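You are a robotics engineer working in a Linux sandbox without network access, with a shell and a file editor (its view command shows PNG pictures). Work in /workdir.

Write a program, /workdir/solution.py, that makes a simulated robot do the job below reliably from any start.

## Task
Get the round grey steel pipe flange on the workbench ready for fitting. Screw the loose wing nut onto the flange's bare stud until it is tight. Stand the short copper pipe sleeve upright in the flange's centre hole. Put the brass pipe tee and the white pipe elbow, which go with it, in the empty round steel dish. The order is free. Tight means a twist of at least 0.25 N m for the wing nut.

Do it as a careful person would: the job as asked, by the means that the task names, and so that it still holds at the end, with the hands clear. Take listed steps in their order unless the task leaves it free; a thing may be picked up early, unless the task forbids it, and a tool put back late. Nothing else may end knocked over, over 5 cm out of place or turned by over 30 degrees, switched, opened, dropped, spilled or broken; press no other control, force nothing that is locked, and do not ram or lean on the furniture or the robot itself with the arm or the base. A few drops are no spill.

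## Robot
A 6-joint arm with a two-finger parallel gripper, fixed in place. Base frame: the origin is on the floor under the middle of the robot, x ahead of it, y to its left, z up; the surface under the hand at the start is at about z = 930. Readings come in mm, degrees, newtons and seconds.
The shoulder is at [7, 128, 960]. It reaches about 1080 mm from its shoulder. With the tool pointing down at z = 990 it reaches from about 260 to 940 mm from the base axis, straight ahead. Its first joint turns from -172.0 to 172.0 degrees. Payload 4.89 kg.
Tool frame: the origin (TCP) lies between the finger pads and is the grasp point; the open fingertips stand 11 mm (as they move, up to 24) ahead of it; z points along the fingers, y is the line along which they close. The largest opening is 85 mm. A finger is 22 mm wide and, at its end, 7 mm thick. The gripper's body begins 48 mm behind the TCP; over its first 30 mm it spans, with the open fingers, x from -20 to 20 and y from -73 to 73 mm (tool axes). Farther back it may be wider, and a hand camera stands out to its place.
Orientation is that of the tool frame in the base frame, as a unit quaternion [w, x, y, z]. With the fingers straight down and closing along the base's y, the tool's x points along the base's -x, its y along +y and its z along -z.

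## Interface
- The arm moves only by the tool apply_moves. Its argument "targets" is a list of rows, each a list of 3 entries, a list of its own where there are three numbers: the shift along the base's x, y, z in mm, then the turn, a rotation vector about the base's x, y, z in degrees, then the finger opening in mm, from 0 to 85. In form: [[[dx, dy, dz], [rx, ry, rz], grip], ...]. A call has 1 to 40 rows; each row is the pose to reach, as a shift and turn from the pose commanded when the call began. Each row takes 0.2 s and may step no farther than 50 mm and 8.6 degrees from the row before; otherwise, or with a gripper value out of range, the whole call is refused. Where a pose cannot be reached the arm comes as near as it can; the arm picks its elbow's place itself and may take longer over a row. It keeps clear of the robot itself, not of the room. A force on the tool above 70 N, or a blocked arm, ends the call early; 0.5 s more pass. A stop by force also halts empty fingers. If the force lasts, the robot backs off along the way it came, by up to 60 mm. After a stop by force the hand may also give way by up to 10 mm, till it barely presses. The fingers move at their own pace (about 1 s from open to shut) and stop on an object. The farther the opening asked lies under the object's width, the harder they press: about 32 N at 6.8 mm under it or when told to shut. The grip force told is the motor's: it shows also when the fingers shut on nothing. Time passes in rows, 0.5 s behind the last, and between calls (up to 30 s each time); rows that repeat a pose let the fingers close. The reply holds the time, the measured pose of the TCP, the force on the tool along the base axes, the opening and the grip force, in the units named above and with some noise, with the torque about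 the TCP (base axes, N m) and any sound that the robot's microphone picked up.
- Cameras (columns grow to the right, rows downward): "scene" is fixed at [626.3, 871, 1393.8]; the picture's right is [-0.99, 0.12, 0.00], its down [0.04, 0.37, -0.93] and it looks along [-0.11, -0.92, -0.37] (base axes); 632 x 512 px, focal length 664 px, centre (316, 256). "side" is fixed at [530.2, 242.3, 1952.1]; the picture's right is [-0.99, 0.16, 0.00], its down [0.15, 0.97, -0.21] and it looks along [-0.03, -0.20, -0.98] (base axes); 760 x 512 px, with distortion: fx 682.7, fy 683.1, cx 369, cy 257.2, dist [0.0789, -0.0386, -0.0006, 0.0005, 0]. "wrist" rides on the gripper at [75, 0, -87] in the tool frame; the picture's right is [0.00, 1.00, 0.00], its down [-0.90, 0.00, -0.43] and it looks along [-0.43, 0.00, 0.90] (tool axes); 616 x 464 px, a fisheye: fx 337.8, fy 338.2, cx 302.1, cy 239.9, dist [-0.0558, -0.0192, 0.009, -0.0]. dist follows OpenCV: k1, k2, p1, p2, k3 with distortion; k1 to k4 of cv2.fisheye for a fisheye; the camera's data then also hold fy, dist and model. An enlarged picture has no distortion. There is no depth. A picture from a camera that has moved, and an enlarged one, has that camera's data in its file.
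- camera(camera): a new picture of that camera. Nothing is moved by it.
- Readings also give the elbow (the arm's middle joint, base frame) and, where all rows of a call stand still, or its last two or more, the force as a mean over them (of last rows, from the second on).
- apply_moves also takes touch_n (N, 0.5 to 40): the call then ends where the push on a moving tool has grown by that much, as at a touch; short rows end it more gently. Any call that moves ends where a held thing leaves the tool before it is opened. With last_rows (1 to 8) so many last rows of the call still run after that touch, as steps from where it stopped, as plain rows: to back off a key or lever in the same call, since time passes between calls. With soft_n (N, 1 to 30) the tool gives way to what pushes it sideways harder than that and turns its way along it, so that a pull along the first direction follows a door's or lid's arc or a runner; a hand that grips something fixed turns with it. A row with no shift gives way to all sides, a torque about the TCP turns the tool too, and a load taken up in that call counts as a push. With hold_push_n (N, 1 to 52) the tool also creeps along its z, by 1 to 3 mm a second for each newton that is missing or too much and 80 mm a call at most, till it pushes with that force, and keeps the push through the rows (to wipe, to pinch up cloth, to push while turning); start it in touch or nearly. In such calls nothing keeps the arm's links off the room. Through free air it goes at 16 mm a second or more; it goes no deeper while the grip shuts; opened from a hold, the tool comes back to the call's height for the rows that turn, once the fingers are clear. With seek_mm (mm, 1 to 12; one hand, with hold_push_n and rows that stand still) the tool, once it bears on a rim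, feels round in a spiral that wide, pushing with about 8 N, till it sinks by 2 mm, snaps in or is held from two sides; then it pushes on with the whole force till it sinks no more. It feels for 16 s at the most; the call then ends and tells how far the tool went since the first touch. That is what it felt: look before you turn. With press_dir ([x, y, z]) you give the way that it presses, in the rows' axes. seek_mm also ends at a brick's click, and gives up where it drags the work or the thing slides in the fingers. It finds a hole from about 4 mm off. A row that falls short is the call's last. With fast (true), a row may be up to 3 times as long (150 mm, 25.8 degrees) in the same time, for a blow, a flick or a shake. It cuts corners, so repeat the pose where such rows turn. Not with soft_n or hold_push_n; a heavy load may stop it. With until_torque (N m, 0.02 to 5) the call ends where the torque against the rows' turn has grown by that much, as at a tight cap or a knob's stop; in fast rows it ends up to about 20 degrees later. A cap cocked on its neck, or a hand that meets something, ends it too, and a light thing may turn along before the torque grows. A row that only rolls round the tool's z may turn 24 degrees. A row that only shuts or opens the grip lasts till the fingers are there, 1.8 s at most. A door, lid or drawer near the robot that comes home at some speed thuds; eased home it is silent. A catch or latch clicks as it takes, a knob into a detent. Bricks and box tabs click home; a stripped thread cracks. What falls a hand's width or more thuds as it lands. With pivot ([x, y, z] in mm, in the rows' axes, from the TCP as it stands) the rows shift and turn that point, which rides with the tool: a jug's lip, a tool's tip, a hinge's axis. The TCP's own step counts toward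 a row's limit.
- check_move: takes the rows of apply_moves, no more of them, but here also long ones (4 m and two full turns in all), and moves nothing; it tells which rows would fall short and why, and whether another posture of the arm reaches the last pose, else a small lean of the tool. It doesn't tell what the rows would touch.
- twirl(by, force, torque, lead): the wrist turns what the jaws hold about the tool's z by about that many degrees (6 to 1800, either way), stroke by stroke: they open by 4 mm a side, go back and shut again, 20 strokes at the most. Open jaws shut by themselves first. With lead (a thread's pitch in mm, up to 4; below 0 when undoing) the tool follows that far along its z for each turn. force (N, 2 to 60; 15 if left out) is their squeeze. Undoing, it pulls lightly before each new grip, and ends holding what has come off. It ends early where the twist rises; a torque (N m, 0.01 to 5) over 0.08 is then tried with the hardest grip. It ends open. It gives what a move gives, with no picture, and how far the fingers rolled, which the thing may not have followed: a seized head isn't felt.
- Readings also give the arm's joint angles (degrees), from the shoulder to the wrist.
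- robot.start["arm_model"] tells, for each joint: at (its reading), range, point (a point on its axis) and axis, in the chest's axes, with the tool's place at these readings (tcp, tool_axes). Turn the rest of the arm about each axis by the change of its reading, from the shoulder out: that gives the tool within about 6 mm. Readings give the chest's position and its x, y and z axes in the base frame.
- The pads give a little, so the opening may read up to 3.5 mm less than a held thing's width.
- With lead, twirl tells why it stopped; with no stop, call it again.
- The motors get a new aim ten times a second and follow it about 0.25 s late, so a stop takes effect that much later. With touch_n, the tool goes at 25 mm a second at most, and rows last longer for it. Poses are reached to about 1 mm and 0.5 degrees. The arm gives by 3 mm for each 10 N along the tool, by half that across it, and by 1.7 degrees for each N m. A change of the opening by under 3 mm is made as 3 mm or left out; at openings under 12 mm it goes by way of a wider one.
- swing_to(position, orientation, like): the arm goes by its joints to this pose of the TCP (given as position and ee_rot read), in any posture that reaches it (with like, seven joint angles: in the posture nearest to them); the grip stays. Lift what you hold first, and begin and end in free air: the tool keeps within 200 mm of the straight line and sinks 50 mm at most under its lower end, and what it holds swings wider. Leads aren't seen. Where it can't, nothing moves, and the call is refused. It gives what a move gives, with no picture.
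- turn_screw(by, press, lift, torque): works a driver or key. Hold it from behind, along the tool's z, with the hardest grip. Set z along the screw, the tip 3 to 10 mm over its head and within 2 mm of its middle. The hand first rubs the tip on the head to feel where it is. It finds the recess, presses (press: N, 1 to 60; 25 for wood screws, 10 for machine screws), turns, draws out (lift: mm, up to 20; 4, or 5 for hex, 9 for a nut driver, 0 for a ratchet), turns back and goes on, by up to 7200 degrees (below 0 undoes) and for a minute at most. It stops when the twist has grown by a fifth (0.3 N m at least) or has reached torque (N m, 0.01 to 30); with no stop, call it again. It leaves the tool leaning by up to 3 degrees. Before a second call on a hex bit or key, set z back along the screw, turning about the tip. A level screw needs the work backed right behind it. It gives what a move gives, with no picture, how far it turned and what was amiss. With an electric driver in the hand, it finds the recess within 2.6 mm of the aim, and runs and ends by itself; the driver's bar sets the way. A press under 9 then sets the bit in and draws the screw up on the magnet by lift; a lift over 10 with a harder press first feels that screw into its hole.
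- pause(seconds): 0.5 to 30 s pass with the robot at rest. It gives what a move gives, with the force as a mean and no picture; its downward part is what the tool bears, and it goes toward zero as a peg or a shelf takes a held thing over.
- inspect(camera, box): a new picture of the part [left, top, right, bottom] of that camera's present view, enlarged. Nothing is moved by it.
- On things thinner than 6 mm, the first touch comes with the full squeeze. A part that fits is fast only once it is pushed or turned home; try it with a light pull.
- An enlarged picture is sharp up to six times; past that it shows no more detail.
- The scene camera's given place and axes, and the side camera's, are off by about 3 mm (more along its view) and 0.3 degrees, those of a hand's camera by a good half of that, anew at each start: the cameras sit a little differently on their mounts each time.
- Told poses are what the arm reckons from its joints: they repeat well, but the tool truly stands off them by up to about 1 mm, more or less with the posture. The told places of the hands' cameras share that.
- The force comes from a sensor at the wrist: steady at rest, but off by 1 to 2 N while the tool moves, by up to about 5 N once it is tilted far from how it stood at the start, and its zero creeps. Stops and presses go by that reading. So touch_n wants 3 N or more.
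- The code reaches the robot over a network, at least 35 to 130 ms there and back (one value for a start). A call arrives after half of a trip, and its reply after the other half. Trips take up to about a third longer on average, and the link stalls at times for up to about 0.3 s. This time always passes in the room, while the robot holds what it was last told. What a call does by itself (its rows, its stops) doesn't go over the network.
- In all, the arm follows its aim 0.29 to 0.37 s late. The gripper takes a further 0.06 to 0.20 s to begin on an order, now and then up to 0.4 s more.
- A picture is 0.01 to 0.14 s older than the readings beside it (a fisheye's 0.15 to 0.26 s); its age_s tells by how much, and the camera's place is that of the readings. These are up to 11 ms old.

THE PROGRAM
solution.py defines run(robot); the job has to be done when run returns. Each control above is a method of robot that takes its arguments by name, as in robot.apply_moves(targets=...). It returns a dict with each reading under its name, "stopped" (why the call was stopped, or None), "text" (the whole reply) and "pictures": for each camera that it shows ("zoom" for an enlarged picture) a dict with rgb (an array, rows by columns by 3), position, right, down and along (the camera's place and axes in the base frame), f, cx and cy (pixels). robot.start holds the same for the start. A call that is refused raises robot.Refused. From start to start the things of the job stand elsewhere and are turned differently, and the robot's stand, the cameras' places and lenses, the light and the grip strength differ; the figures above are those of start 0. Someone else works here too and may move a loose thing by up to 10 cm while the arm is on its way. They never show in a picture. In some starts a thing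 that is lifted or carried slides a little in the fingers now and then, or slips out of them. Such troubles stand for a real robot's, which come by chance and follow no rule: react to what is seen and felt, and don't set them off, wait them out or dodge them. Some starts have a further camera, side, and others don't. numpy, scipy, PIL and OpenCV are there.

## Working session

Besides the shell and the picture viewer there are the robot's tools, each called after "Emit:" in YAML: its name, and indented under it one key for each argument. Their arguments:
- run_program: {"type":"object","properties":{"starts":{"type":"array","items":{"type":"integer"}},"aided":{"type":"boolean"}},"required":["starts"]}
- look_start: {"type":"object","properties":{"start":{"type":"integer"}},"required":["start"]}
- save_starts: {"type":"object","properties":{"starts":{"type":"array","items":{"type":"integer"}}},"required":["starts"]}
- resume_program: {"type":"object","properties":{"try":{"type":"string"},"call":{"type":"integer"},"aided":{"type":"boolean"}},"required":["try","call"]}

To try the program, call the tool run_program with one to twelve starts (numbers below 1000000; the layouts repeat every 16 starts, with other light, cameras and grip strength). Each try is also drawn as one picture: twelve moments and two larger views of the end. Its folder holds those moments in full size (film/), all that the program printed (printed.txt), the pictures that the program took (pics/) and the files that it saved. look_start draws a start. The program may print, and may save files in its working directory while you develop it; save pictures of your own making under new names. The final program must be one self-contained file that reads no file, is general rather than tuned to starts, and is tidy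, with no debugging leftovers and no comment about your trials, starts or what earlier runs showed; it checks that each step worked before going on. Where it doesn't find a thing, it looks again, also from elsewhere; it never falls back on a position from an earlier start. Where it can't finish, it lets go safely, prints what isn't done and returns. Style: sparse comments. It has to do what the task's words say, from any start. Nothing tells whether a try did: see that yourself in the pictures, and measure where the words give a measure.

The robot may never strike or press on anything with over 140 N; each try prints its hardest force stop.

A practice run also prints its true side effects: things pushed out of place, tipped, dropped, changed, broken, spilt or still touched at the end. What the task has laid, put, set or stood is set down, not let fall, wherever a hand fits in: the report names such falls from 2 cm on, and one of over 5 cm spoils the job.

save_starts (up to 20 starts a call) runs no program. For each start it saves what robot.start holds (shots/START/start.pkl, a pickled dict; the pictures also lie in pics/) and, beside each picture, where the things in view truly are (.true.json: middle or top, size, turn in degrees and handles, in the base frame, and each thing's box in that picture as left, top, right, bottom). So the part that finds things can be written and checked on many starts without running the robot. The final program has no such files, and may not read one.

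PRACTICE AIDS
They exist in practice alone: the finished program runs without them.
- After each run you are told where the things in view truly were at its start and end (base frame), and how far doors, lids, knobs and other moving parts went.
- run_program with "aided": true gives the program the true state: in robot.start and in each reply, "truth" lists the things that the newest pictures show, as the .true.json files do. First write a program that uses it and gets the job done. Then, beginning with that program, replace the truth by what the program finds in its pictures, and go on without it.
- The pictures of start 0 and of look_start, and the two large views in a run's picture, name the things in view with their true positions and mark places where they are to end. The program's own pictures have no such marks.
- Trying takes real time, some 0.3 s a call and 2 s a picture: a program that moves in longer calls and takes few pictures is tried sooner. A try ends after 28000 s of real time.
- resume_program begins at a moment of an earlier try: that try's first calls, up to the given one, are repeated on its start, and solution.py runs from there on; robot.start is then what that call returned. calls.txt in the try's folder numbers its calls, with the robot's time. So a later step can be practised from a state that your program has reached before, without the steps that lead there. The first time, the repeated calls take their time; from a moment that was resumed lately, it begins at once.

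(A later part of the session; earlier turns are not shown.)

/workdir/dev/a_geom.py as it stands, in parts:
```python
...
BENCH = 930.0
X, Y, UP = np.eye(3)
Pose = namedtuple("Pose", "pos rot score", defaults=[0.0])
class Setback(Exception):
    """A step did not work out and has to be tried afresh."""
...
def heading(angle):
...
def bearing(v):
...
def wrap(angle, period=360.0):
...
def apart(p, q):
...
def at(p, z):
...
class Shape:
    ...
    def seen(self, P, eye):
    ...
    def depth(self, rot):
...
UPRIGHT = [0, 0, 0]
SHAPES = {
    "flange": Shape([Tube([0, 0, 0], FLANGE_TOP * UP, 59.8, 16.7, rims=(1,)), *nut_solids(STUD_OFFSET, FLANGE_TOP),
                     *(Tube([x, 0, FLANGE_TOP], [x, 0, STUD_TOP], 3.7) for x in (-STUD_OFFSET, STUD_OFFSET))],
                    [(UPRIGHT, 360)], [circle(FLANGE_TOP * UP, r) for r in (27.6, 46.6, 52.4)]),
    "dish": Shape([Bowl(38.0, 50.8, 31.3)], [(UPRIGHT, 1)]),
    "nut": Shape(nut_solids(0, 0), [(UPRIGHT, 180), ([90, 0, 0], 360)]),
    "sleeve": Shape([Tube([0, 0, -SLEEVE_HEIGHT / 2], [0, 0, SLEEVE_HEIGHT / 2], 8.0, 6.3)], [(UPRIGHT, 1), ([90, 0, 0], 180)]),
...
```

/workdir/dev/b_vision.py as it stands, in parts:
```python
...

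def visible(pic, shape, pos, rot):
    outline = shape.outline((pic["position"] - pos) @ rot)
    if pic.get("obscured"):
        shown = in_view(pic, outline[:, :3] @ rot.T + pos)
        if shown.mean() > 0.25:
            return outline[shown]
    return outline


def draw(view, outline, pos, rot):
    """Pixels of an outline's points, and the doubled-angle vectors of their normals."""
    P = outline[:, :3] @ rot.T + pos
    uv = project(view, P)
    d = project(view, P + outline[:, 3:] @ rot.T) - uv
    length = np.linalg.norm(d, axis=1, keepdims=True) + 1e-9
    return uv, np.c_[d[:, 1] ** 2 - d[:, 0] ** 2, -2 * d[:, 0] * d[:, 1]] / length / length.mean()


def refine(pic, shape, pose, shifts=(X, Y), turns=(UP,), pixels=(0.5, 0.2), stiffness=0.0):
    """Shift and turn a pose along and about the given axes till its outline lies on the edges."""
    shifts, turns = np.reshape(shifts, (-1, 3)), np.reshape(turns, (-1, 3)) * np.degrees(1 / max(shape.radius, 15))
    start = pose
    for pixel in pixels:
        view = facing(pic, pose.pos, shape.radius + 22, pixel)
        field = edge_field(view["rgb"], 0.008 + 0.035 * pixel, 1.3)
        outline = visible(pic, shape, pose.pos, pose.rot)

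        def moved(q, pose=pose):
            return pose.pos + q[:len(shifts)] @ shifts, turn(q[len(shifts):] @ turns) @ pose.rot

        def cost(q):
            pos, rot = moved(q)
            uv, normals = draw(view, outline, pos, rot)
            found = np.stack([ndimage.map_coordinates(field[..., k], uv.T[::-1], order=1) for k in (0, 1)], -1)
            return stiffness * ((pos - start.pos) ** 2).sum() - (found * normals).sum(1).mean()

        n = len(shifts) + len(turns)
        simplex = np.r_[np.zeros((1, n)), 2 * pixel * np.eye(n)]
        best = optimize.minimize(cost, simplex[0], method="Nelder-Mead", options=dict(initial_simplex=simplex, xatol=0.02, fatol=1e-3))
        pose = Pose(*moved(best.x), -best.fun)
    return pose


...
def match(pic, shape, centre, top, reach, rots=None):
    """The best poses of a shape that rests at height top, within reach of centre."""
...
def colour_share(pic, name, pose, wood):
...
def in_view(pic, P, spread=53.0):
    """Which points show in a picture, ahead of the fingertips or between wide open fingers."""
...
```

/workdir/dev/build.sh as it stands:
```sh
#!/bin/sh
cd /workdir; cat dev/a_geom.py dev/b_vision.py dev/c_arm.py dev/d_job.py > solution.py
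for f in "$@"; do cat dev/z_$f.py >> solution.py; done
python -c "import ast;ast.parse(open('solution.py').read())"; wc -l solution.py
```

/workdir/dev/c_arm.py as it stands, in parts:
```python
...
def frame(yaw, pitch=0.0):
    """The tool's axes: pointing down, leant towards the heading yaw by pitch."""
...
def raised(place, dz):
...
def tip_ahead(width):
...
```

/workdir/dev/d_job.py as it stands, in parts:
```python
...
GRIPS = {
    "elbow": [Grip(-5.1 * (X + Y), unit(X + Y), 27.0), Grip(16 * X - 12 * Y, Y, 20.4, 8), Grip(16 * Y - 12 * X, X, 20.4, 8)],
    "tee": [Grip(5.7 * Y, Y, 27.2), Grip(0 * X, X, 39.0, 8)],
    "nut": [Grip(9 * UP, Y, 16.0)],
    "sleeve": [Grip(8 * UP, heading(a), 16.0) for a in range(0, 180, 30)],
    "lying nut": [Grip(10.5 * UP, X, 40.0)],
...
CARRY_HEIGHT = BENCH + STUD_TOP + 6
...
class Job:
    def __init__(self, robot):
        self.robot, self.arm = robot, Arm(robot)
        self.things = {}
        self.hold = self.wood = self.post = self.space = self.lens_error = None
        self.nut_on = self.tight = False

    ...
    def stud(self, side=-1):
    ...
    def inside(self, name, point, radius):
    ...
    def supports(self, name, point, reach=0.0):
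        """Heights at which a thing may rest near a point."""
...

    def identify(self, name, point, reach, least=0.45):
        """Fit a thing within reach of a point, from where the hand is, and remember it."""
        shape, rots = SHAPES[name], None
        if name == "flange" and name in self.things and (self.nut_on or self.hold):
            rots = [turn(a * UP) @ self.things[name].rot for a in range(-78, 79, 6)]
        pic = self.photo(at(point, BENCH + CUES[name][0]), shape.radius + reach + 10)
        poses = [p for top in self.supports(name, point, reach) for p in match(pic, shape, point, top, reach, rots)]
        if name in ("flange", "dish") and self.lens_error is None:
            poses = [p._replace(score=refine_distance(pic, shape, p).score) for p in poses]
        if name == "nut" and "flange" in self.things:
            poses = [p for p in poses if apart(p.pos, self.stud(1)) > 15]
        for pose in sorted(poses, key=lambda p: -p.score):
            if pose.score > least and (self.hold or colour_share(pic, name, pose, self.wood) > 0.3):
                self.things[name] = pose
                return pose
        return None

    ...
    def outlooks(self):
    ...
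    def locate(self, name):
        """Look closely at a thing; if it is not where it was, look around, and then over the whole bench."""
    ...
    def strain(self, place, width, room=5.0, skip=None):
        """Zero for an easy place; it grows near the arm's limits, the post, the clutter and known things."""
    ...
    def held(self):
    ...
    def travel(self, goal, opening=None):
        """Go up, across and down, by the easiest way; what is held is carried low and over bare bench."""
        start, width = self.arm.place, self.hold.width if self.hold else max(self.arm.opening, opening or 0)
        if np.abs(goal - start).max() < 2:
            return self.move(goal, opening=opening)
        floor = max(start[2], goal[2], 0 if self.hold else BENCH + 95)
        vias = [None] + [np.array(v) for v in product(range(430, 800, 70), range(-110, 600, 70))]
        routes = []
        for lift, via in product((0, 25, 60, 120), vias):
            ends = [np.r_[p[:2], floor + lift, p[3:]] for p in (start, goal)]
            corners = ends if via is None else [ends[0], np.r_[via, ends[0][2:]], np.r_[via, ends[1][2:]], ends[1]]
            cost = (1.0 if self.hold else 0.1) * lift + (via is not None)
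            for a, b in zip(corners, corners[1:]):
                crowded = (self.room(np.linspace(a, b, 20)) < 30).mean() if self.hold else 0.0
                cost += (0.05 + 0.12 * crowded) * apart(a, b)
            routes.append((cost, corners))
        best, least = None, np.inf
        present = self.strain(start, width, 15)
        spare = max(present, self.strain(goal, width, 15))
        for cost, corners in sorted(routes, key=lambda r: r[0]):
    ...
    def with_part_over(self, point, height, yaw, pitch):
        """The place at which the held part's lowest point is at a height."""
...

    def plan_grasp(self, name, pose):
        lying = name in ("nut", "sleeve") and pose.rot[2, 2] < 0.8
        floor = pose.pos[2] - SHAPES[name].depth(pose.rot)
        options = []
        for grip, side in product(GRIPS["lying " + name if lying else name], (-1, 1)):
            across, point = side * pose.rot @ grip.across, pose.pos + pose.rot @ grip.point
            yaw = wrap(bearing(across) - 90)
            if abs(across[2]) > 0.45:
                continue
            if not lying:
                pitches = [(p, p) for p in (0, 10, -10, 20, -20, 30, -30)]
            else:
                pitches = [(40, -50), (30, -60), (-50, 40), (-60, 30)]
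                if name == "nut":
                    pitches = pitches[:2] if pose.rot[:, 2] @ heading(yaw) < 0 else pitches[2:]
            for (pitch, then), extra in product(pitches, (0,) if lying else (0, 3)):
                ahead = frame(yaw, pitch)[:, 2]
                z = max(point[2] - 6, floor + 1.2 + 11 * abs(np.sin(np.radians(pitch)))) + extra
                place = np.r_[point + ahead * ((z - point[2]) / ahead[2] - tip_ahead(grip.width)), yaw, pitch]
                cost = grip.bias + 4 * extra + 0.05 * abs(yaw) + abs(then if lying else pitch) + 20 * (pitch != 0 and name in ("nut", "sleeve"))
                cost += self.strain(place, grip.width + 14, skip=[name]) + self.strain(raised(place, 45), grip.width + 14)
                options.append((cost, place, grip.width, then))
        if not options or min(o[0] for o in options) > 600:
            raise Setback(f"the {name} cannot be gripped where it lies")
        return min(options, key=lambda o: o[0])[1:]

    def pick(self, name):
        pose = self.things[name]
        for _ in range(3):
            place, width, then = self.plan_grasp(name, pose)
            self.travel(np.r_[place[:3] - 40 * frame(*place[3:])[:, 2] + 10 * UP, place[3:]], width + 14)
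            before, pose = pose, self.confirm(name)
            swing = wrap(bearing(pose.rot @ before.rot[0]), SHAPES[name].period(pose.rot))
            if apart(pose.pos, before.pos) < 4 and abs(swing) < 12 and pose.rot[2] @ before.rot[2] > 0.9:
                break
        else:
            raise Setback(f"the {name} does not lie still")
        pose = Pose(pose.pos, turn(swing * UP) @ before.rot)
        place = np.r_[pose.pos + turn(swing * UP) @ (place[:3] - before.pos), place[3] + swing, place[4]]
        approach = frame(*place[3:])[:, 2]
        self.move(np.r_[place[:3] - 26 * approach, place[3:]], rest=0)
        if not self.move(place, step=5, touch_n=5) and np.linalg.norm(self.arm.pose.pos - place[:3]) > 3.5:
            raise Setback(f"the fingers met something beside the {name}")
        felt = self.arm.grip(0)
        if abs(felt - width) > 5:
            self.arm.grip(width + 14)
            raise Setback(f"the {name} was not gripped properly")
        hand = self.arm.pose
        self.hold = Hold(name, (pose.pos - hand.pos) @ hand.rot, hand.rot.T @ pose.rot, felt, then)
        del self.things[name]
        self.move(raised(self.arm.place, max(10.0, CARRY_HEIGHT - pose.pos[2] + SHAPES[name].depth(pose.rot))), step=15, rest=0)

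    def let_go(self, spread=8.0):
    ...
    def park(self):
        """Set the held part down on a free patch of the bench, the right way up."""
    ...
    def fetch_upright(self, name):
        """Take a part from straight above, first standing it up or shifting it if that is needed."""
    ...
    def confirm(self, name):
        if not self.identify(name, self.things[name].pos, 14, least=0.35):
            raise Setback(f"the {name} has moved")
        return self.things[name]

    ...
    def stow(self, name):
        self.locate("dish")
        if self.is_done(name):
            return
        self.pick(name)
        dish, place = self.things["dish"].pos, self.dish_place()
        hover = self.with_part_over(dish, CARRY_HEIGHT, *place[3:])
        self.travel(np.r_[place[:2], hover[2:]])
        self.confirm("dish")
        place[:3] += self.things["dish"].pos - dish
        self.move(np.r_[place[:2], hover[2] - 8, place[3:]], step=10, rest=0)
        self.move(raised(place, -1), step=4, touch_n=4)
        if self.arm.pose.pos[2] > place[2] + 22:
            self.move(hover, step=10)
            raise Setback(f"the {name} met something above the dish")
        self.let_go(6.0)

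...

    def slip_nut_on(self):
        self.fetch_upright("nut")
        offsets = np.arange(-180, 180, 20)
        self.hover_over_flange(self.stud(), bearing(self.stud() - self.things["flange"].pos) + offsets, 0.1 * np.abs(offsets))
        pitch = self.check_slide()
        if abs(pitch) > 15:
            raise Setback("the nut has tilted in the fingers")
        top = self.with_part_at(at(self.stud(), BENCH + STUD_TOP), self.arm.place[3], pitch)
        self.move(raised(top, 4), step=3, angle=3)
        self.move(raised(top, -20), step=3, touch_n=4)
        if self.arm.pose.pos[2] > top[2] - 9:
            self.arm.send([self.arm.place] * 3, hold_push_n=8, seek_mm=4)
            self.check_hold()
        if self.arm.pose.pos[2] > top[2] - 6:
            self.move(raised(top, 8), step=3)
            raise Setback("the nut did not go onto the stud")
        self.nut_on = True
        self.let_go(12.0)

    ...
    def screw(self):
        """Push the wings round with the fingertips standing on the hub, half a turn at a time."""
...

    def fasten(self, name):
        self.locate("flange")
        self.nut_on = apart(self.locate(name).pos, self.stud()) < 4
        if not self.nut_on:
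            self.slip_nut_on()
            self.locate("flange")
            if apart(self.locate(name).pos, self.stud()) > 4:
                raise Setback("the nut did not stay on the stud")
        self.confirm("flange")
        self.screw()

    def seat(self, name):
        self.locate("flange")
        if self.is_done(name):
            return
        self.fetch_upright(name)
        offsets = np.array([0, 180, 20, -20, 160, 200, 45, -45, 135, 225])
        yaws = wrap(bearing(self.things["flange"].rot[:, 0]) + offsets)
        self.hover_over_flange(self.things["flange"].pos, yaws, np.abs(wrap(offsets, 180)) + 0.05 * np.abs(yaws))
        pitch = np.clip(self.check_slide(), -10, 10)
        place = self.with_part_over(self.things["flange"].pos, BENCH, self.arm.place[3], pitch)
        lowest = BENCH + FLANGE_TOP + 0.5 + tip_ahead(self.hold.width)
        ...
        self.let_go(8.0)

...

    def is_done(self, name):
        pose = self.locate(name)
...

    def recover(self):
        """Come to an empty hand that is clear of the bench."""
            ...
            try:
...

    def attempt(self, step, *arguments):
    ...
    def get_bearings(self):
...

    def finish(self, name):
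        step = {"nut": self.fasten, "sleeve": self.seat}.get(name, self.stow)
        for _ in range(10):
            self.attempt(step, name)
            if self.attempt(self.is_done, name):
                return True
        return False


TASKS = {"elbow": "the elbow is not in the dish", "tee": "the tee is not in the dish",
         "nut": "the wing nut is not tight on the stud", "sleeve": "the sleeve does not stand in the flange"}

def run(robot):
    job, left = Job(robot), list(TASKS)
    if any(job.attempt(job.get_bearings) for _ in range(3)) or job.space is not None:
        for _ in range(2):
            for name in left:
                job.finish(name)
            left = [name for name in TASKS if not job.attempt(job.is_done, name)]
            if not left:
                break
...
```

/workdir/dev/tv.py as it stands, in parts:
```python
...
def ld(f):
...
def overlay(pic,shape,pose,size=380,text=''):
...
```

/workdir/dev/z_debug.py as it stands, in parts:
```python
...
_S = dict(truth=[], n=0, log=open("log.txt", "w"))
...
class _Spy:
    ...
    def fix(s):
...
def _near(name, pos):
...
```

View /workdir/v/a.jpg

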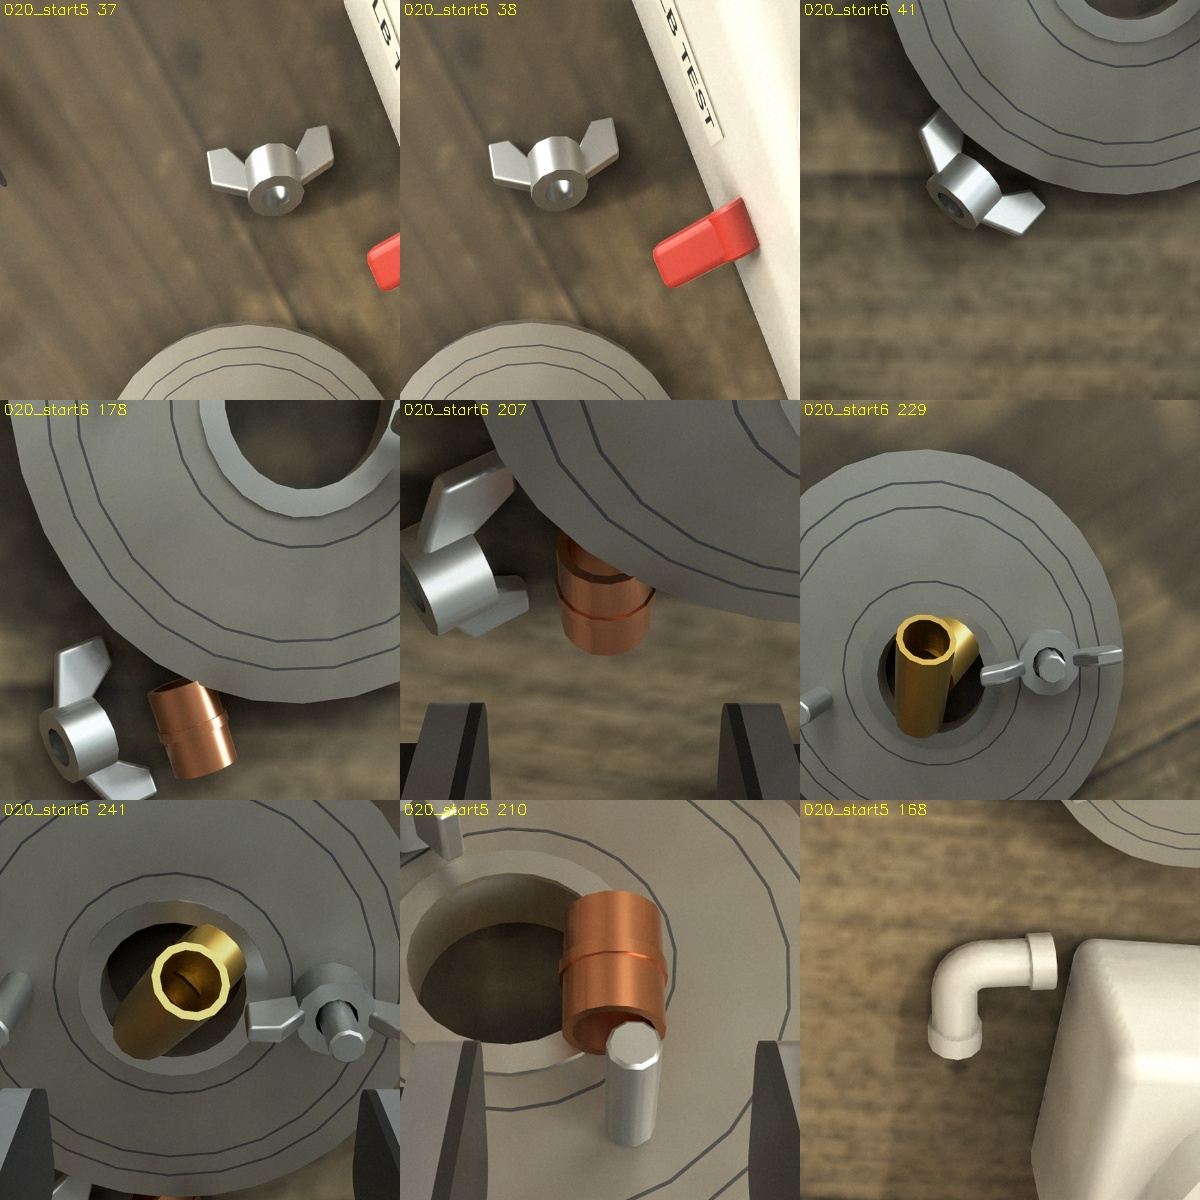

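```bash
cd /workdir
python - <<'E'
s=open('dev/a_geom.py').read()
s=s.replace('''[(UPRIGHT, 180), ([90, 0, 0], 360)]),''','''[(UPRIGHT, 180), ([90, 0, 0], 360), ([123, 0, 0], 360)]),''')
open('dev/a_geom.py','w').write(s)

s=open('dev/b_vision.py').read()
a=s.index('def visible(pic, shape, pos, rot):'); b=s.index('def draw(view')
s=s[:a]+'''def visible(pic, shape, pos, rot, others=()):
    """The part of a shape's outline that neither the fingers nor other things hide, unless that is too little."""
    outline = shape.outline((pic["position"] - pos) @ rot)
    P = outline[:, :3] @ rot.T + pos
    if pic["obscured"]:
        shown = in_view(pic, P)
        return outline[shown] if shown.mean() > 0.25 else outline
    shown = np.ones(len(P), bool)
    for other, pose in others:
        if apart(pos, pose.pos) < shape.radius + other.radius + 15:
            shown &= other.seen((P - pose.pos) @ pose.rot, (pic["position"] - pose.pos) @ pose.rot)
    return outline[shown] if shown.mean() > 0.5 else outline


'''+s[b:]
s=s.replace('''        outline = visible(pic, shape, pose.pos, pose.rot)

''','''        outline = visible(pic, shape, pose.pos, pose.rot, pic.get("others", ()))

''')
open('dev/b_vision.py','w').write(s)

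s=open('dev/d_job.py').read()
s=s.replace('''        poses = [p for top in self.supports(name, point, reach) for p in match(pic, shape, point, top, reach, rots)]
''','''        if name not in ("flange", "dish"):
            pic["others"] = [(SHAPES[n], p) for n, p in self.things.items() if n != name]
        poses = [p for top in self.supports(name, point, reach) for p in match(pic, shape, point, top, reach, rots)]
''')
s=s.replace('''            if pose.score > least and (self.hold or colour_share(pic, name, pose, self.wood) > 0.3):
''','''            stowed = name in ("tee", "elbow") and self.inside("dish", pose.pos, 35)
            if pose.score > (0.3 if stowed else least) and (self.hold or colour_share(pic, name, pose, self.wood) > 0.25):
''')
s=s.replace('''        for lift, via in product((0, 25, 60, 120), vias):
''','''        lifts = [lift for lift in (0, 25, 60, 120, -50, -100) if lift >= 0 or floor + lift > BENCH + 95]
        for lift, via in product(lifts, vias):
''')
s=s.replace("cost = (1.0 if self.hold else 0.1) * lift + (via is not None)","cost = (1.0 if self.hold else 0.1) * abs(lift) + (via is not None)")
a=s.index('    def plan_grasp(self, name, pose):'); b=s.index('    def pick(self, name):')
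s=s[:a]+'''    def plan_grasp(self, name, pose):
        """The best place of the hand, the width to expect, and the pitch that then brings the part upright."""
        lying = name in ("nut", "sleeve") and pose.rot[2, 2] < 0.8
        floor = pose.pos[2] - SHAPES[name].depth(pose.rot)
        options = []
        for grip, side in product(GRIPS["lying " + name if lying else name], (-1, 1)):
            across, point = side * pose.rot @ grip.across, pose.pos + pose.rot @ grip.point
            yaw = wrap(bearing(across) - 90)
            if abs(across[2]) > 0.45:
                continue
            if lying:
                tilt = np.degrees(np.arctan2(pose.rot[:, 2] @ heading(yaw), pose.rot[2, 2]))
                tilts = [tilt, wrap(tilt + 180)] if name == "sleeve" else [tilt]
                pitches = [(p, np.clip(p + t, -60, 40)) for t in tilts for p in (40, 30, -50, -60) if -85 < p + t < 65]
            else:
                pitches = [(p, p) for p in (0, 10, -10, 20, -20, 30, -30)]
            for (pitch, then), extra in product(pitches, (0,) if lying else (0, 3)):
                ahead = frame(yaw, pitch)[:, 2]
                z = max(point[2] - 6, floor + 1.2 + 11 * abs(np.sin(np.radians(pitch)))) + extra
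                tip = at(point + ahead * max(0.0, (z - point[2]) / ahead[2]), z)
                place = np.r_[tip - ahead * tip_ahead(grip.width), yaw, pitch]
                cost = grip.bias + 4 * extra + 0.05 * abs(yaw) + abs(then) + 20 * (pitch != 0 and name in ("nut", "sleeve"))
                cost += sum(30 for missed in self.missed if np.abs(place - missed).max() < 8)
                cost += self.strain(place, grip.width + 14, skip=[name]) + self.strain(raised(place, 45), grip.width + 14)
                options.append((cost, place, grip.width, then))
        if not options or min(o[0] for o in options) > 600:
            raise Setback(f"the {name} cannot be gripped where it lies")
        return min(options, key=lambda o: o[0])[1:]

'''+s[b:]
s=s.replace('''            self.travel(np.r_[place[:3] - 40 * frame(*place[3:])[:, 2] + 10 * UP, place[3:]], width + 14)
''','''            self.missed.append(place)
            self.travel(np.r_[place[:3] - 40 * frame(*place[3:])[:, 2] + 10 * UP, place[3:]], width + 14)
''')
s=s.replace('''        del self.things[name]
''','''        del self.things[name]
        self.missed.clear()
''')
s=s.replace("self.things = {}","self.things, self.missed = {}, []")
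open('dev/d_job.py','w').write(s)
E
cat > /tmp/v.py <<'E'
exec(open('/workdir/dev/tv.py').read())
ims=[]
for r,n,name,pt in [('020_start5',37,'nut',[764,322]),('020_start6',41,'nut',[758,112]),('020_start6',38,'nut',[758,112]),('020_start6',178,'sleeve',[756,136]),('020_start6',207,'sleeve',[756,136]),('017_start2',66,'elbow',[910,-45]),('017_start2',67,'tee',[898,-12]),('017_start0',52,'nut',[644,240]),('017_start0',53,'sleeve',[643,204])]:
    p,th,wood=ld(f'runs/{r}/p{n:03d}.pkl')
    p['others']=[(SHAPES[k],Pose(*v)) for k,v in th.items() if k!=name]
    top={'017_start2':932}.get(r,930)+(15 if n==52 else 0)
    t=time.time(); b=max(match(p,SHAPES[name],np.array(pt,float),top,20),key=lambda q:q.score)
    print(r,n,b.pos,round(b.score,2),round(b.rot[2,2],2),round(colour_share(p,name,b,wood),2),round(time.time()-t,1))
    ims.append(overlay(p,SHAPES[name],b,300,f'{n} {b.score:.2f}'))
cv2.imwrite('v/a.jpg',np.vstack([np.hstack(ims[i:i+3]) for i in (0,3,6)]))
E
python /tmp/v.py
```

```text
020_start5 37 [761.48 313.56 943.7 ] 0.52 -0.54 0.78 0.6
020_start6 41 [754.22 112.82 943.7 ] 0.61 -0.54 0.47 0.6
020_start6 38 [754.08 112.78 943.7 ] 0.6 -0.54 0.47 0.6
020_start6 178 [757.05 134.98 937.8 ] 0.54 0.0 0.63 0.2
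020_start6 207 [747.97 113.91 937.8 ] 0.31 0.0 0.03 0.2
017_start2 66 [910.51 -45.19 942.07] 0.56 1.0 0.39 0.5
017_start2 67 [897.78 -12.09 951.3 ] 0.54 0.0 0.89 0.5
017_start0 52 [644.46 240.37 945.  ] 0.54 1.0 0.99 0.6
017_start0 53 [643.02 203.64 940.5 ] 0.83 1.0 0.91 0.2
```

View /workdir/v/a.jpg

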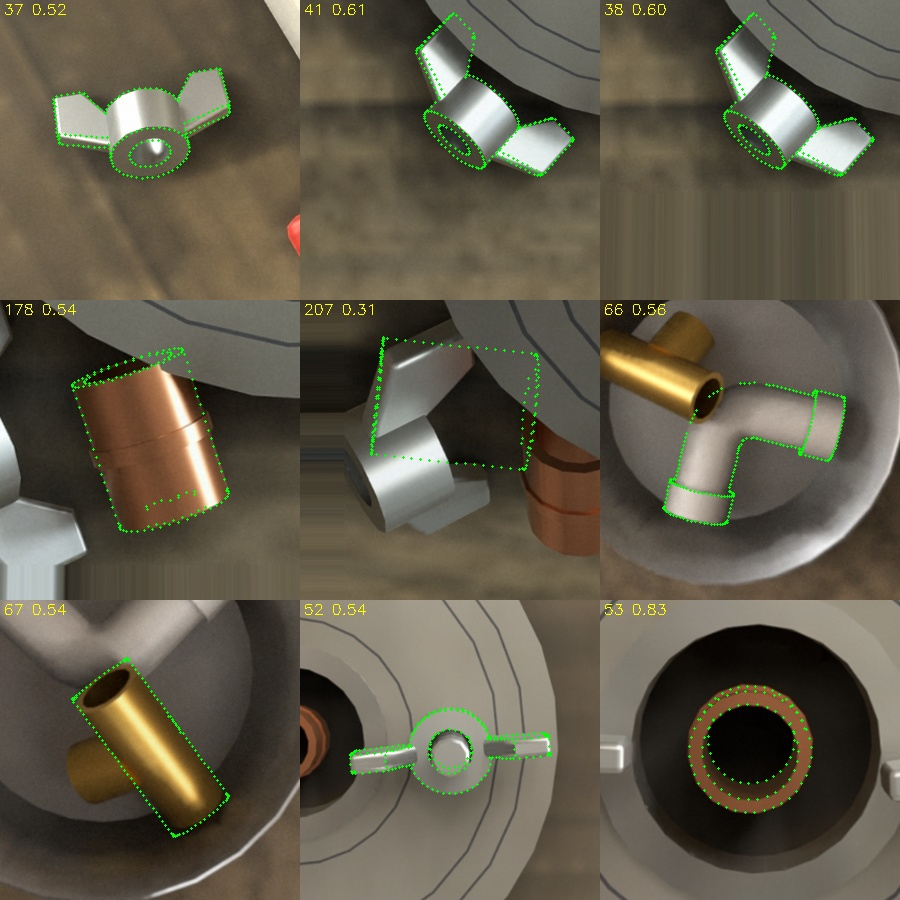

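```bash
cd /workdir; python - <<'E'
s=open('dev/d_job.py').read()
s=s.replace("def identify(self, name, point, reach, least=0.45):","def identify(self, name, point, reach, expected=None):")
s=s.replace("(self.nut_on or self.hold)","(self.nut_taken or self.hold)")
s=s.replace('''        if name in ("flange", "dish") and self.lens_error is None:''','''        if expected:
            poses.append(refine(pic, shape, expected))
        if name in ("flange", "dish") and self.lens_error is None:''')
s=s.replace("if pose.score > (0.3 if stowed else least) and","if pose.score > (0.3 if stowed else 0.35 if expected else 0.45) and")
s=s.replace("self.things[name].pos, 14, least=0.35)","self.things[name].pos, 14, self.things[name])")
s=s.replace("self.nut_on = self.tight = False","self.nut_taken = self.tight = False")
s=s.replace('''    def slip_nut_on(self):
        self.fetch_upright("nut")
''','''    def slip_nut_on(self):
        self.nut_taken = True
        self.fetch_upright("nut")
''')
s=s.replace('''        self.nut_on = True
''','')
s=s.replace('''        self.locate("dish")
        if self.is_done(name):
            return
        self.pick(name)
''','''        self.locate("dish")
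        if self.inside("dish", self.locate(name).pos, 42):
            return True
        self.pick(name)
''')
a=s.index('    def fasten(self, name):'); b=s.index('        offsets = np.array([0, 180, 20')
s=s[:a]+'''    def fasten(self, name):
        self.locate("flange")
        if apart(self.locate(name).pos, self.stud()) > 4:
            self.slip_nut_on()
        elif self.tight:
            return True
        else:
            self.screw()

    def seat(self, name):
        self.locate("flange")
        pose = self.locate(name)
        if self.inside("flange", pose.pos, 10) and pose.rot[2, 2] > 0.9:
            return True
        self.fetch_upright(name)
'''+s[b:]
a=s.index('    def is_done(self, name):'); b=s.index('    def recover(self):')
s=s[:a]+s[b:]
a=s.index('    def finish(self, name):'); b=s.index('TASKS = ')
s=s[:a]+'''    def finish(self, name):
        """Repeat a part's step, which looks first, till it finds nothing left to do."""
        step = {"nut": self.fasten, "sleeve": self.seat}.get(name, self.stow)
        return any(self.attempt(step, name) for _ in range(10))

    def withdraw(self):
        self.travel(min(self.outlooks(), key=lambda p: apart(p, self.arm.place)))


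'''+s[b:]
a=s.index('def run(robot):')
s=s[:a]+'''def run(robot):
    job, left = Job(robot), list(TASKS)
    if any(job.attempt(job.get_bearings) for _ in range(3)) or job.space is not None:
        for _ in range(2):
            left = [name for name in TASKS if not job.finish(name)]
        job.attempt(job.withdraw)
    print("Not done: " + "; ".join(TASKS[name] for name in left) + "." if left else "All done.")
'''
open('dev/d_job.py','w').write(s)
E
cat > dev/z_test.py <<'E'


def run(robot):
    job = Job(_Spy(robot).fix()); arm = job.arm
    job.get_bearings()
    rng = np.random.default_rng(int(job.things["flange"].pos[0]) + 1)
    def tr(name):
        o = _near(name, job.things[name].pos); return o and ((np.array(o["centre"]) - job.things["flange"].pos) @ job.things["flange"].rot, o["tilt"])
    dead = set()
    for name in ["nut", "sleeve"] * 6:
        if name in dead: continue
        for k in range(3):
            try:
                job.locate("flange"); job.locate(name); job.fetch_upright(name)
                break
            except Setback as e:
                print(name, "SETBACK", e, "p", _S["n"]); job.recover()
        else:
            dead.add(name); continue
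        p = job.things["flange"].pos + rng.uniform(20, 66) * heading(rng.uniform(0, 360))
        try: job.travel(job.with_part_over(p, CARRY_HEIGHT, rng.uniform(-60, 60), rng.uniform(0, 15) * rng.choice([-1, 1])))
        except Setback as e:
            job.recover(); continue
        job.things[name], job.hold = job.held(), None
        arm.grip(45); robot.pause(seconds=2); job.recover()
        ok = job.attempt(job.locate, name); n = _S["n"]
        print(name, "dropped", tr(name), "found" if ok else "LOST", ok and "up %.1f s %.2f" % (ok.rot[2, 2], ok.score), "p", n)
        if not ok: dead.add(name); continue
        for k in range(3):
            try:
                job.locate(name); job.pick(name); job.park(); break
            except Setback as e:
                print(name, "SETBACK", e, "p", _S["n"]); job.recover()
        else:
            dead.add(name)
E
dev/build.sh debug test
```

```text
1175 solution.py
```

Emit:
run_program:
  starts: [5,6,0]
  aided: true

```text
start 5: the program ran to its end; ended at 536 s after 313 calls; force stops 0; side effects: wing nut tipped; picture: runs/021_start5/film.png
truly, at the start (base frame, mm): steel flange middle [704.0, 234.0, 950.0], turned -64.0 degrees; copper coupling middle [372.0, 217.0, 940.0], turned 72.0 degrees; plastic elbow middle [377.0, 123.0, 940.0], turned -94.0 degrees; parts dish middle [860.0, 20.0, 946.0], turned 180.0 degrees; brass tee middle [535.0, 555.0, 938.0], turned -161.0 degrees; wing nut middle [540.0, 250.0, 940.0], turned 180.0 degrees; drafting lamp post middle [387.0, -220.0, 1198.0], turned to 0.0 degrees (shut -60.0, open 60.0); drafting lamp switch middle [375.0, -172.0, 960.0], turned to -0.0 degrees (shut 0.0, open 50.0)
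truly, at the end (base frame, mm): steel flange middle [704.0, 234.0, 950.0], turned -64.0 degrees; copper coupling middle [625.0, 344.0, 940.0], turned 12.0 degrees; plastic elbow middle [377.0, 123.0, 940.0], turned -94.0 degrees; parts dish middle [860.0, 20.0, 946.0], turned 180.0 degrees; brass tee middle [535.0, 555.0, 938.0], turned -161.0 degrees; wing nut middle [725.0, 235.0, 948.0], turned 16.0 degrees; wing nut middle [720.0, 201.0, 955.0], turned -64.0 degrees; bulb tester switch middle [789.0, 280.0, 958.0], turned to -0.0 degrees (shut 0.0, open 50.0); cross-head screwdriver middle [680.0, 460.0, 942.0], turned -85.0 degrees; bulb tester middle [860.0, 280.0, 986.0], turned -90.0 degrees; right wood screw middle [770.0, 660.0, 975.0], slid to 0.0 (shut 0.0, open 20.0); bulb tester cord middle [970.0, 206.0, 1012.0]; cordless screwdriver bit middle [941.0, 540.0, 964.0], turned to -0.0 degrees (shut 0.0, open 360.0); water pump pliers middle [699.0, -51.0, 938.0], turned -120.0 degrees; screw board middle [770.0, 720.0, 949.0], turned -90.0 degrees; bulb tester plug middle [1001.0, 200.0, 1168.0], turned -90.0 degrees
truly, parts that move: drafting lamp post turns from -60 (shut) to 60 (open) degrees: 0 at the start, 0 to 0 on the way, 0 at the end; drafting lamp switch turns from 0 (shut) to 50 (open) degrees: -0 at the start, -0 to -0 on the way, -0 at the end; bulb tester switch turns from 0 (shut) to 50 (open) degrees: -0 at the start, -0 to -0 on the way, -0 at the end; right wood screw slides from 0 (shut) to 20 (open) mm: 0 at the start, 0 to 0 on the way, 0 at the end; middle wood screw slides from 0 (shut) to 20 (open) mm: 0 at the start, 0 to 0 on the way, 0 at the end; left wood screw slides from 0 (shut) to 20 (open) mm: 0 at the start, 0 to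 0 on the way, 0 at the end; cordless screwdriver bit turns from 0 (shut) to 360 (open) degrees: -0 at the start, -0 to -0 on the way, -0 at the end; right nail slides from 0 (shut) to 26 (open) mm: 0 at the start, 0 to 0 on the way, 0 at the end
Setback: the nut was not found.
nut dropped None LOST False p 80
sleeve dropped (array([ 98.3, -18.2,  10. ]), 180) found up 1.0 s 0.70 p 87
sleeve dropped (array([-69.5, -55.9,   8. ]), 90) found up 0.0 s 0.52 p 96
sleeve dropped (array([-18. ,  14.4,  22. ]), 90) found up 0.0 s 0.59 p 102
sleeve dropped (array([-78.5, -51.6,   8. ]), 90) found up 0.0 s 0.59 p 111
sleeve dropped (array([-106.9,    1.4,    8. ]), 90) found up 0.0 s 0.50 p 120
sleeve dropped (array([-26.5,  17.5,  24. ]), 0) found up 1.0 s 0.72 p 126

start 6: the program ran to its end; ended at 293 s after 200 calls; force stops 0; side effects: wing nut tipped; picture: runs/021_start6/film.png
truly, at the start (base frame, mm): steel flange middle [690.0, 159.0, 950.0], turned 70.0 degrees; copper coupling middle [437.0, 99.0, 940.0], turned -66.0 degrees; plastic elbow middle [423.0, -22.0, 940.0], turned 127.0 degrees; parts dish middle [860.0, 20.0, 946.0], turned -180.0 degrees; brass tee middle [494.0, 190.0, 938.0], turned -141.0 degrees; drafting lamp post middle [387.0, -220.0, 1198.0], turned to 0.0 degrees (shut -60.0, open 60.0); wing nut middle [540.0, 250.0, 940.0], turned -180.0 degrees; wing nut middle [703.0, 193.0, 955.0], turned 70.0 degrees; drafting lamp switch middle [375.0, -171.0, 960.0], turned to -0.0 degrees (shut 0.0, open 50.0); water pump pliers middle [699.0, -51.0, 938.0], turned -120.0 degrees
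truly, at the end (base frame, mm): steel flange middle [690.0, 159.0, 950.0], turned 70.0 degrees; copper coupling middle [703.0, 195.0, 980.0], turned -92.0 degrees; plastic elbow middle [423.0, -22.0, 940.0], turned 127.0 degrees; parts dish middle [860.0, 20.0, 946.0], turned -180.0 degrees; brass tee middle [494.0, 190.0, 938.0], turned -141.0 degrees; wing nut middle [703.0, 193.0, 955.0], turned 70.0 degrees; wing nut middle [722.0, 196.0, 953.0], turned 72.0 degrees; bulb tester switch middle [788.0, 280.0, 958.0], turned to -0.0 degrees (shut 0.0, open 50.0); water pump pliers middle [699.0, -51.0, 938.0], turned -120.0 degrees; bulb tester middle [860.0, 280.0, 986.0], turned -90.0 degrees; light bulb middle [960.0, 80.0, 989.0], turned 180.0 degrees; bulb tester cord middle [969.0, 206.0, 1012.0]; bulb stand middle [960.0, 80.0, 952.0], turned -180.0 degrees; bulb tester plug middle [1001.0, 200.0, 1168.0], turned -90.0 degrees; cross-head screwdriver middle [680.0, 460.0, 942.0], turned -85.0 degrees; glass jar middle [900.0, -160.0, 999.0], turned -100.0 degrees
truly, parts that move: drafting lamp post turns from -60 (shut) to 60 (open) degrees: 0 at the start, 0 to 0 on the way, 0 at the end; drafting lamp switch turns from 0 (shut) to 50 (open) degrees: -0 at the start, -0 to -0 on the way, -0 at the end; bulb tester switch turns from 0 (shut) to 50 (open) degrees: -0 at the start, -0 to -0 on the way, -0 at the end; right wood screw slides from 0 (shut) to 20 (open) mm: 0 at the start, 0 to 0 on the way, 0 at the end; middle wood screw slides from 0 (shut) to 20 (open) mm: 0 at the start, 0 to 0 on the way, 0 at the end; left wood screw slides from 0 (shut) to 20 (open) mm: 0 at the start, 0 to 0 on the way, 0 at the end; cordless screwdriver bit turns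 from 0 (shut) to 360 (open) degrees: -0 at the start, -0 to -0 on the way, -0 at the end; right nail slides from 0 (shut) to 26 (open) mm: 0 at the start, 0 to 0 on the way, 0 at the end
Setback: the nut was not found.
nut dropped None LOST False p 81
sleeve dropped (array([ 1.1, 22.2, 24. ]), 0) found up 1.0 s 0.71 p 85
sleeve dropped (array([38.7,  1.3, 50. ]), 0) found up 1.0 s 0.61 p 91
sleeve SETBACK the sleeve has moved p 93
sleeve SETBACK the sleeve has moved p 97
sleeve SETBACK the sleeve has moved p 108

start 0: the program ran to its end; ended at 543 s after 351 calls; force stops 0; side effects: wing nut tipped; picture: runs/021_start0/film.png
truly, at the start (base frame, mm): steel flange middle [643.0, 205.0, 950.0], turned -91.0 degrees; copper coupling middle [511.0, 234.0, 940.0], turned 148.0 degrees; plastic elbow middle [440.0, -59.0, 940.0], turned -107.0 degrees; parts dish middle [820.0, -78.0, 946.0], turned 161.0 degrees; brass tee middle [531.0, 159.0, 938.0], turned 163.0 degrees; wing nut middle [490.0, 200.0, 940.0], turned 180.0 degrees; wing nut middle [642.0, 169.0, 955.0], turned -91.0 degrees; cross-head screwdriver middle [630.0, 410.0, 942.0], turned -85.0 degrees; bulb tester switch middle [738.0, 230.0, 958.0], turned to -0.0 degrees (shut 0.0, open 50.0)
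truly, at the end (base frame, mm): steel flange middle [643.0, 205.0, 950.0], turned -91.0 degrees; copper coupling middle [600.0, 80.0, 940.0], turned -96.0 degrees; plastic elbow middle [440.0, -59.0, 940.0], turned -107.0 degrees; parts dish middle [820.0, -78.0, 946.0], turned 161.0 degrees; brass tee middle [531.0, 159.0, 938.0], turned 163.0 degrees; wing nut middle [642.0, 169.0, 955.0], turned -91.0 degrees; wing nut middle [622.0, 200.0, 948.0], turned 0.0 degrees; water pump pliers middle [649.0, -101.0, 938.0], turned -120.0 degrees; bulb tester switch middle [738.0, 230.0, 958.0], turned to -0.0 degrees (shut 0.0, open 50.0); bulb tester middle [810.0, 230.0, 986.0], turned -90.0 degrees; light bulb middle [910.0, 30.0, 989.0], turned 180.0 degrees; bulb stand middle [910.0, 30.0, 952.0], turned 180.0 degrees; bulb tester cord middle [919.0, 156.0, 1012.0]; drafting lamp switch middle [325.0, -222.0, 960.0], turned to -0.0 degrees (shut 0.0, open 50.0); glass jar middle [850.0, -210.0, 999.0], turned -100.0 degrees; lid middle [850.0, -210.0, 1064.0], turned -100.0 degrees
truly, parts that move: bulb tester switch turns from 0 (shut) to 50 (open) degrees: -0 at the start, -0 to -0 on the way, -0 at the end; drafting lamp post turns from -60 (shut) to 60 (open) degrees: 0 at the start, 0 to 0 on the way, 0 at the end; drafting lamp switch turns from 0 (shut) to 50 (open) degrees: -0 at the start, -0 to -0 on the way, -0 at the end; right wood screw slides from 0 (shut) to 20 (open) mm: 0 at the start, 0 to 0 on the way, 0 at the end; middle wood screw slides from 0 (shut) to 20 (open) mm: 0 at the start, 0 to 0 on the way, 0 at the end; left wood screw slides from 0 (shut) to 20 (open) mm: 0 at the start, 0 to 0 on the way, 0 at the end; right nail slides from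 0 (shut) to 26 (open) mm: 0 at the start, 0 to 0 on the way, 0 at the end; bench light switch turns from 0 (shut) to 50 (open) degrees: -0 at the start, -0 to -0 on the way, -0 at the end
Setback: the nut was not found.
nut dropped None LOST False p 80
sleeve dropped (array([-94.6,  -4.7,   8. ]), 90) found up 0.0 s 0.52 p 87
sleeve dropped (array([-82.7, -52.4,   8. ]), 90) found up 0.0 s 0.62 p 96
sleeve dropped (array([ 75.4, -65.2,   8. ]), 90) found up 0.0 s 0.45 p 113
sleeve dropped (array([-91. ,  26.5,   8. ]), 90) found up 0.0 s 0.64 p 135
sleeve dropped (array([-108.4,   35. ,    8. ]), 90) found up 0.0 s 0.60 p 144
sleeve dropped (array([98.1, 13.9,  8. ]), 90) found up 0.0 s 0.48 p 153
```

```bash
cd /workdir; cat > /tmp/v.py <<'E'
exec(open('/workdir/dev/tv.py').read())
ims=[]
for r,n in [('021_start5',28),('021_start6',29),('021_start0',28),('021_start5',81),('021_start6',82),('021_start0',81)]:
    p=ld(f'runs/{r}/p{n:03d}.pkl')[0]
    im=cv2.resize(p['rgb'][...,::-1],(400,400)).copy(); cv2.putText(im,f'{r} {n}',(3,14),0,.5,(0,255,255),1); ims.append(im)
cv2.imwrite('v/a.jpg',np.vstack([np.hstack(ims[i:i+3]) for i in (0,3)]))
E
python /tmp/v.py; for s in 5 6 0; do grep "p02[89]\|p03[0-3]" runs/021_start$s/log.txt | cut -c1-100; done; sed -n '/p104/,/p135/p' runs/021_start0/log.txt | grep -v "s 0.[0-3]" | cut -c1-120
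```

```text
  id p028 nut no [701.1 249.9 953.7] yaw 18 up 0.0 s 0.28 c 0.50
  id p030 nut no [720.2 239.7 945. ] yaw 9 up 1.0 s 0.37 c 0.78
  id p031 nut no [685.  396.9 938.7] yaw 82 up 0.0 s 0.20 c 0.39
  id p032 nut no [624.6 403.9 943.7] yaw 6 up -0.5 s 0.09 c 0.06
  id p028 nut OK [540.7 249.5 930. ] yaw -0 up 1.0 s 0.67 c 0.73 err [ 0.7 -0.5] tilt 0
  id p029 nut no [703.1 192.  945. ] yaw 69 up 1.0 s 0.58 c 0.97
  id p031 nut no [703.2 192.  945. ] yaw 69 up 1.0 s 0.59 c 0.97
  id p032 nut no [799.7 216.8 943.7] yaw -87 up -0.5 s 0.22 c 0.17
  id p033 nut no [703.2 192.  945. ] yaw 69 up 1.0 s 0.57 c 0.95
  id p028 nut no [668.6 195.4 938.7] yaw -105 up 0.0 s 0.27 c 0.87
  id p030 nut no [625.4 200.2 945. ] yaw -178 up 1.0 s 0.42 c 0.80
  id p031 nut no [561.5 345.5 943.7] yaw 60 up -0.5 s 0.10 c 0.04
  id p032 nut no [635.5 361.1 938.7] yaw -97 up 0.0 s 0.24 c 0.38
  id p104 sleeve OK [575.4 129.2 937.8] yaw 158 up 0.0 s 0.54 c 0.77 err [-0.6 -0.8] tilt 90
  id p105 sleeve no [578.1 128.2 937.8] yaw 157 up 0.0 s 0.44 c 0.39
  id p107 sleeve OK [575.6 129.1 937.8] yaw -23 up 0.0 s 0.58 c 0.68 err [-0.4 -0.9] tilt 90
  id p108 sleeve no [578.3 128.2 937.8] yaw 158 up 0.0 s 0.44 c 0.37
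  id p112 sleeve OK [575.5 128.9 937.8] yaw 158 up 0.0 s 0.55 c 0.73 err [-0.5 -1.1] tilt 90
  id p113 sleeve OK [577.9 128.1 937.8] yaw 157 up 0.0 s 0.45 c 0.39 err [ 1.9 -1.9] tilt 90
  id p114 sleeve no [577.4 128.5 937.8] yaw 157 up 0.0 s 0.44 c 0.39
  id p116 sleeve no [578.2 128.2 937.8] yaw 157 up 0.0 s 0.43 c 0.37
  id p118 sleeve no [518.1 157.7 937.8] yaw 72 up 0.0 s 0.47 c 0.05
  id p120 sleeve OK [575.3 128.9 937.8] yaw -23 up 0.0 s 0.58 c 0.68 err [-0.7 -1.1] tilt 90
  id p121 sleeve no [577.6 128.3 937.8] yaw 157 up 0.0 s 0.45 c 0.39
  id p123 sleeve OK [577.2 128.4 937.8] yaw 156 up 0.0 s 0.45 c 0.37 err [ 1.2 -1.6] tilt 90
  id p124 sleeve no [578.3 128.1 937.8] yaw 158 up 0.0 s 0.44 c 0.39
  id p126 sleeve OK [575.6 128.8 937.8] yaw -22 up 0.0 s 0.55 c 0.75 err [-0.4 -1.2] tilt 90
  id p127 sleeve OK [577.7 128.6 937.8] yaw 157 up 0.0 s 0.45 c 0.39 err [ 1.7 -1.4] tilt 90
#237 t340 pick sleeve
  grasp (array([571.7, 114.6, 956.4,  67. ,  40. ]), 16.0, np.float64(-50.0)) 0.0s
  id p128 sleeve OK [575.3 129.3 937.8] yaw -22 up 0.0 s 0.74 c 0.68 err [-0.7 -0.7] tilt 90
#243 t351 park
   #246 t358 touc=4 [577.4  98.6 956.1] F [0.2 3.4 1.1] Tz -0.04 w 16.0 R 6: touch yaw 90 
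#246 t358 let_go
  id p129 flange OK [642.8 204.5 930. ] yaw -91 up 1.0 s 0.70 c 0.96 err [-0.2 -0.5] tilt 0
  id p130 sleeve OK [577.1  79.1 940.5] yaw 8 up 1.0 s 0.80 c 1.00 err [0.1 0.1] tilt 180
#252 t369 pick sleeve
  grasp (array([577.1,  79.1, 966.2,   8.1,   0. ]), 16.0, 0) 0.2s
  id p131 sleeve OK [577.3  79.1 940.5] yaw 10 up 1.0 s 0.77 c 0.94 err [0.3 0.1] tilt 180
  id p134 sleeve OK [670.8 294.6 937.8] yaw 63 up 0.0 s 0.62 c 0.83 err [-0.2 -0.4] tilt 90
  id p135 sleeve OK [671.  294.4 937.8] yaw 63 up 0.0 s 0.64 c 0.83 err [ 0.  -0.6] tilt 90
```

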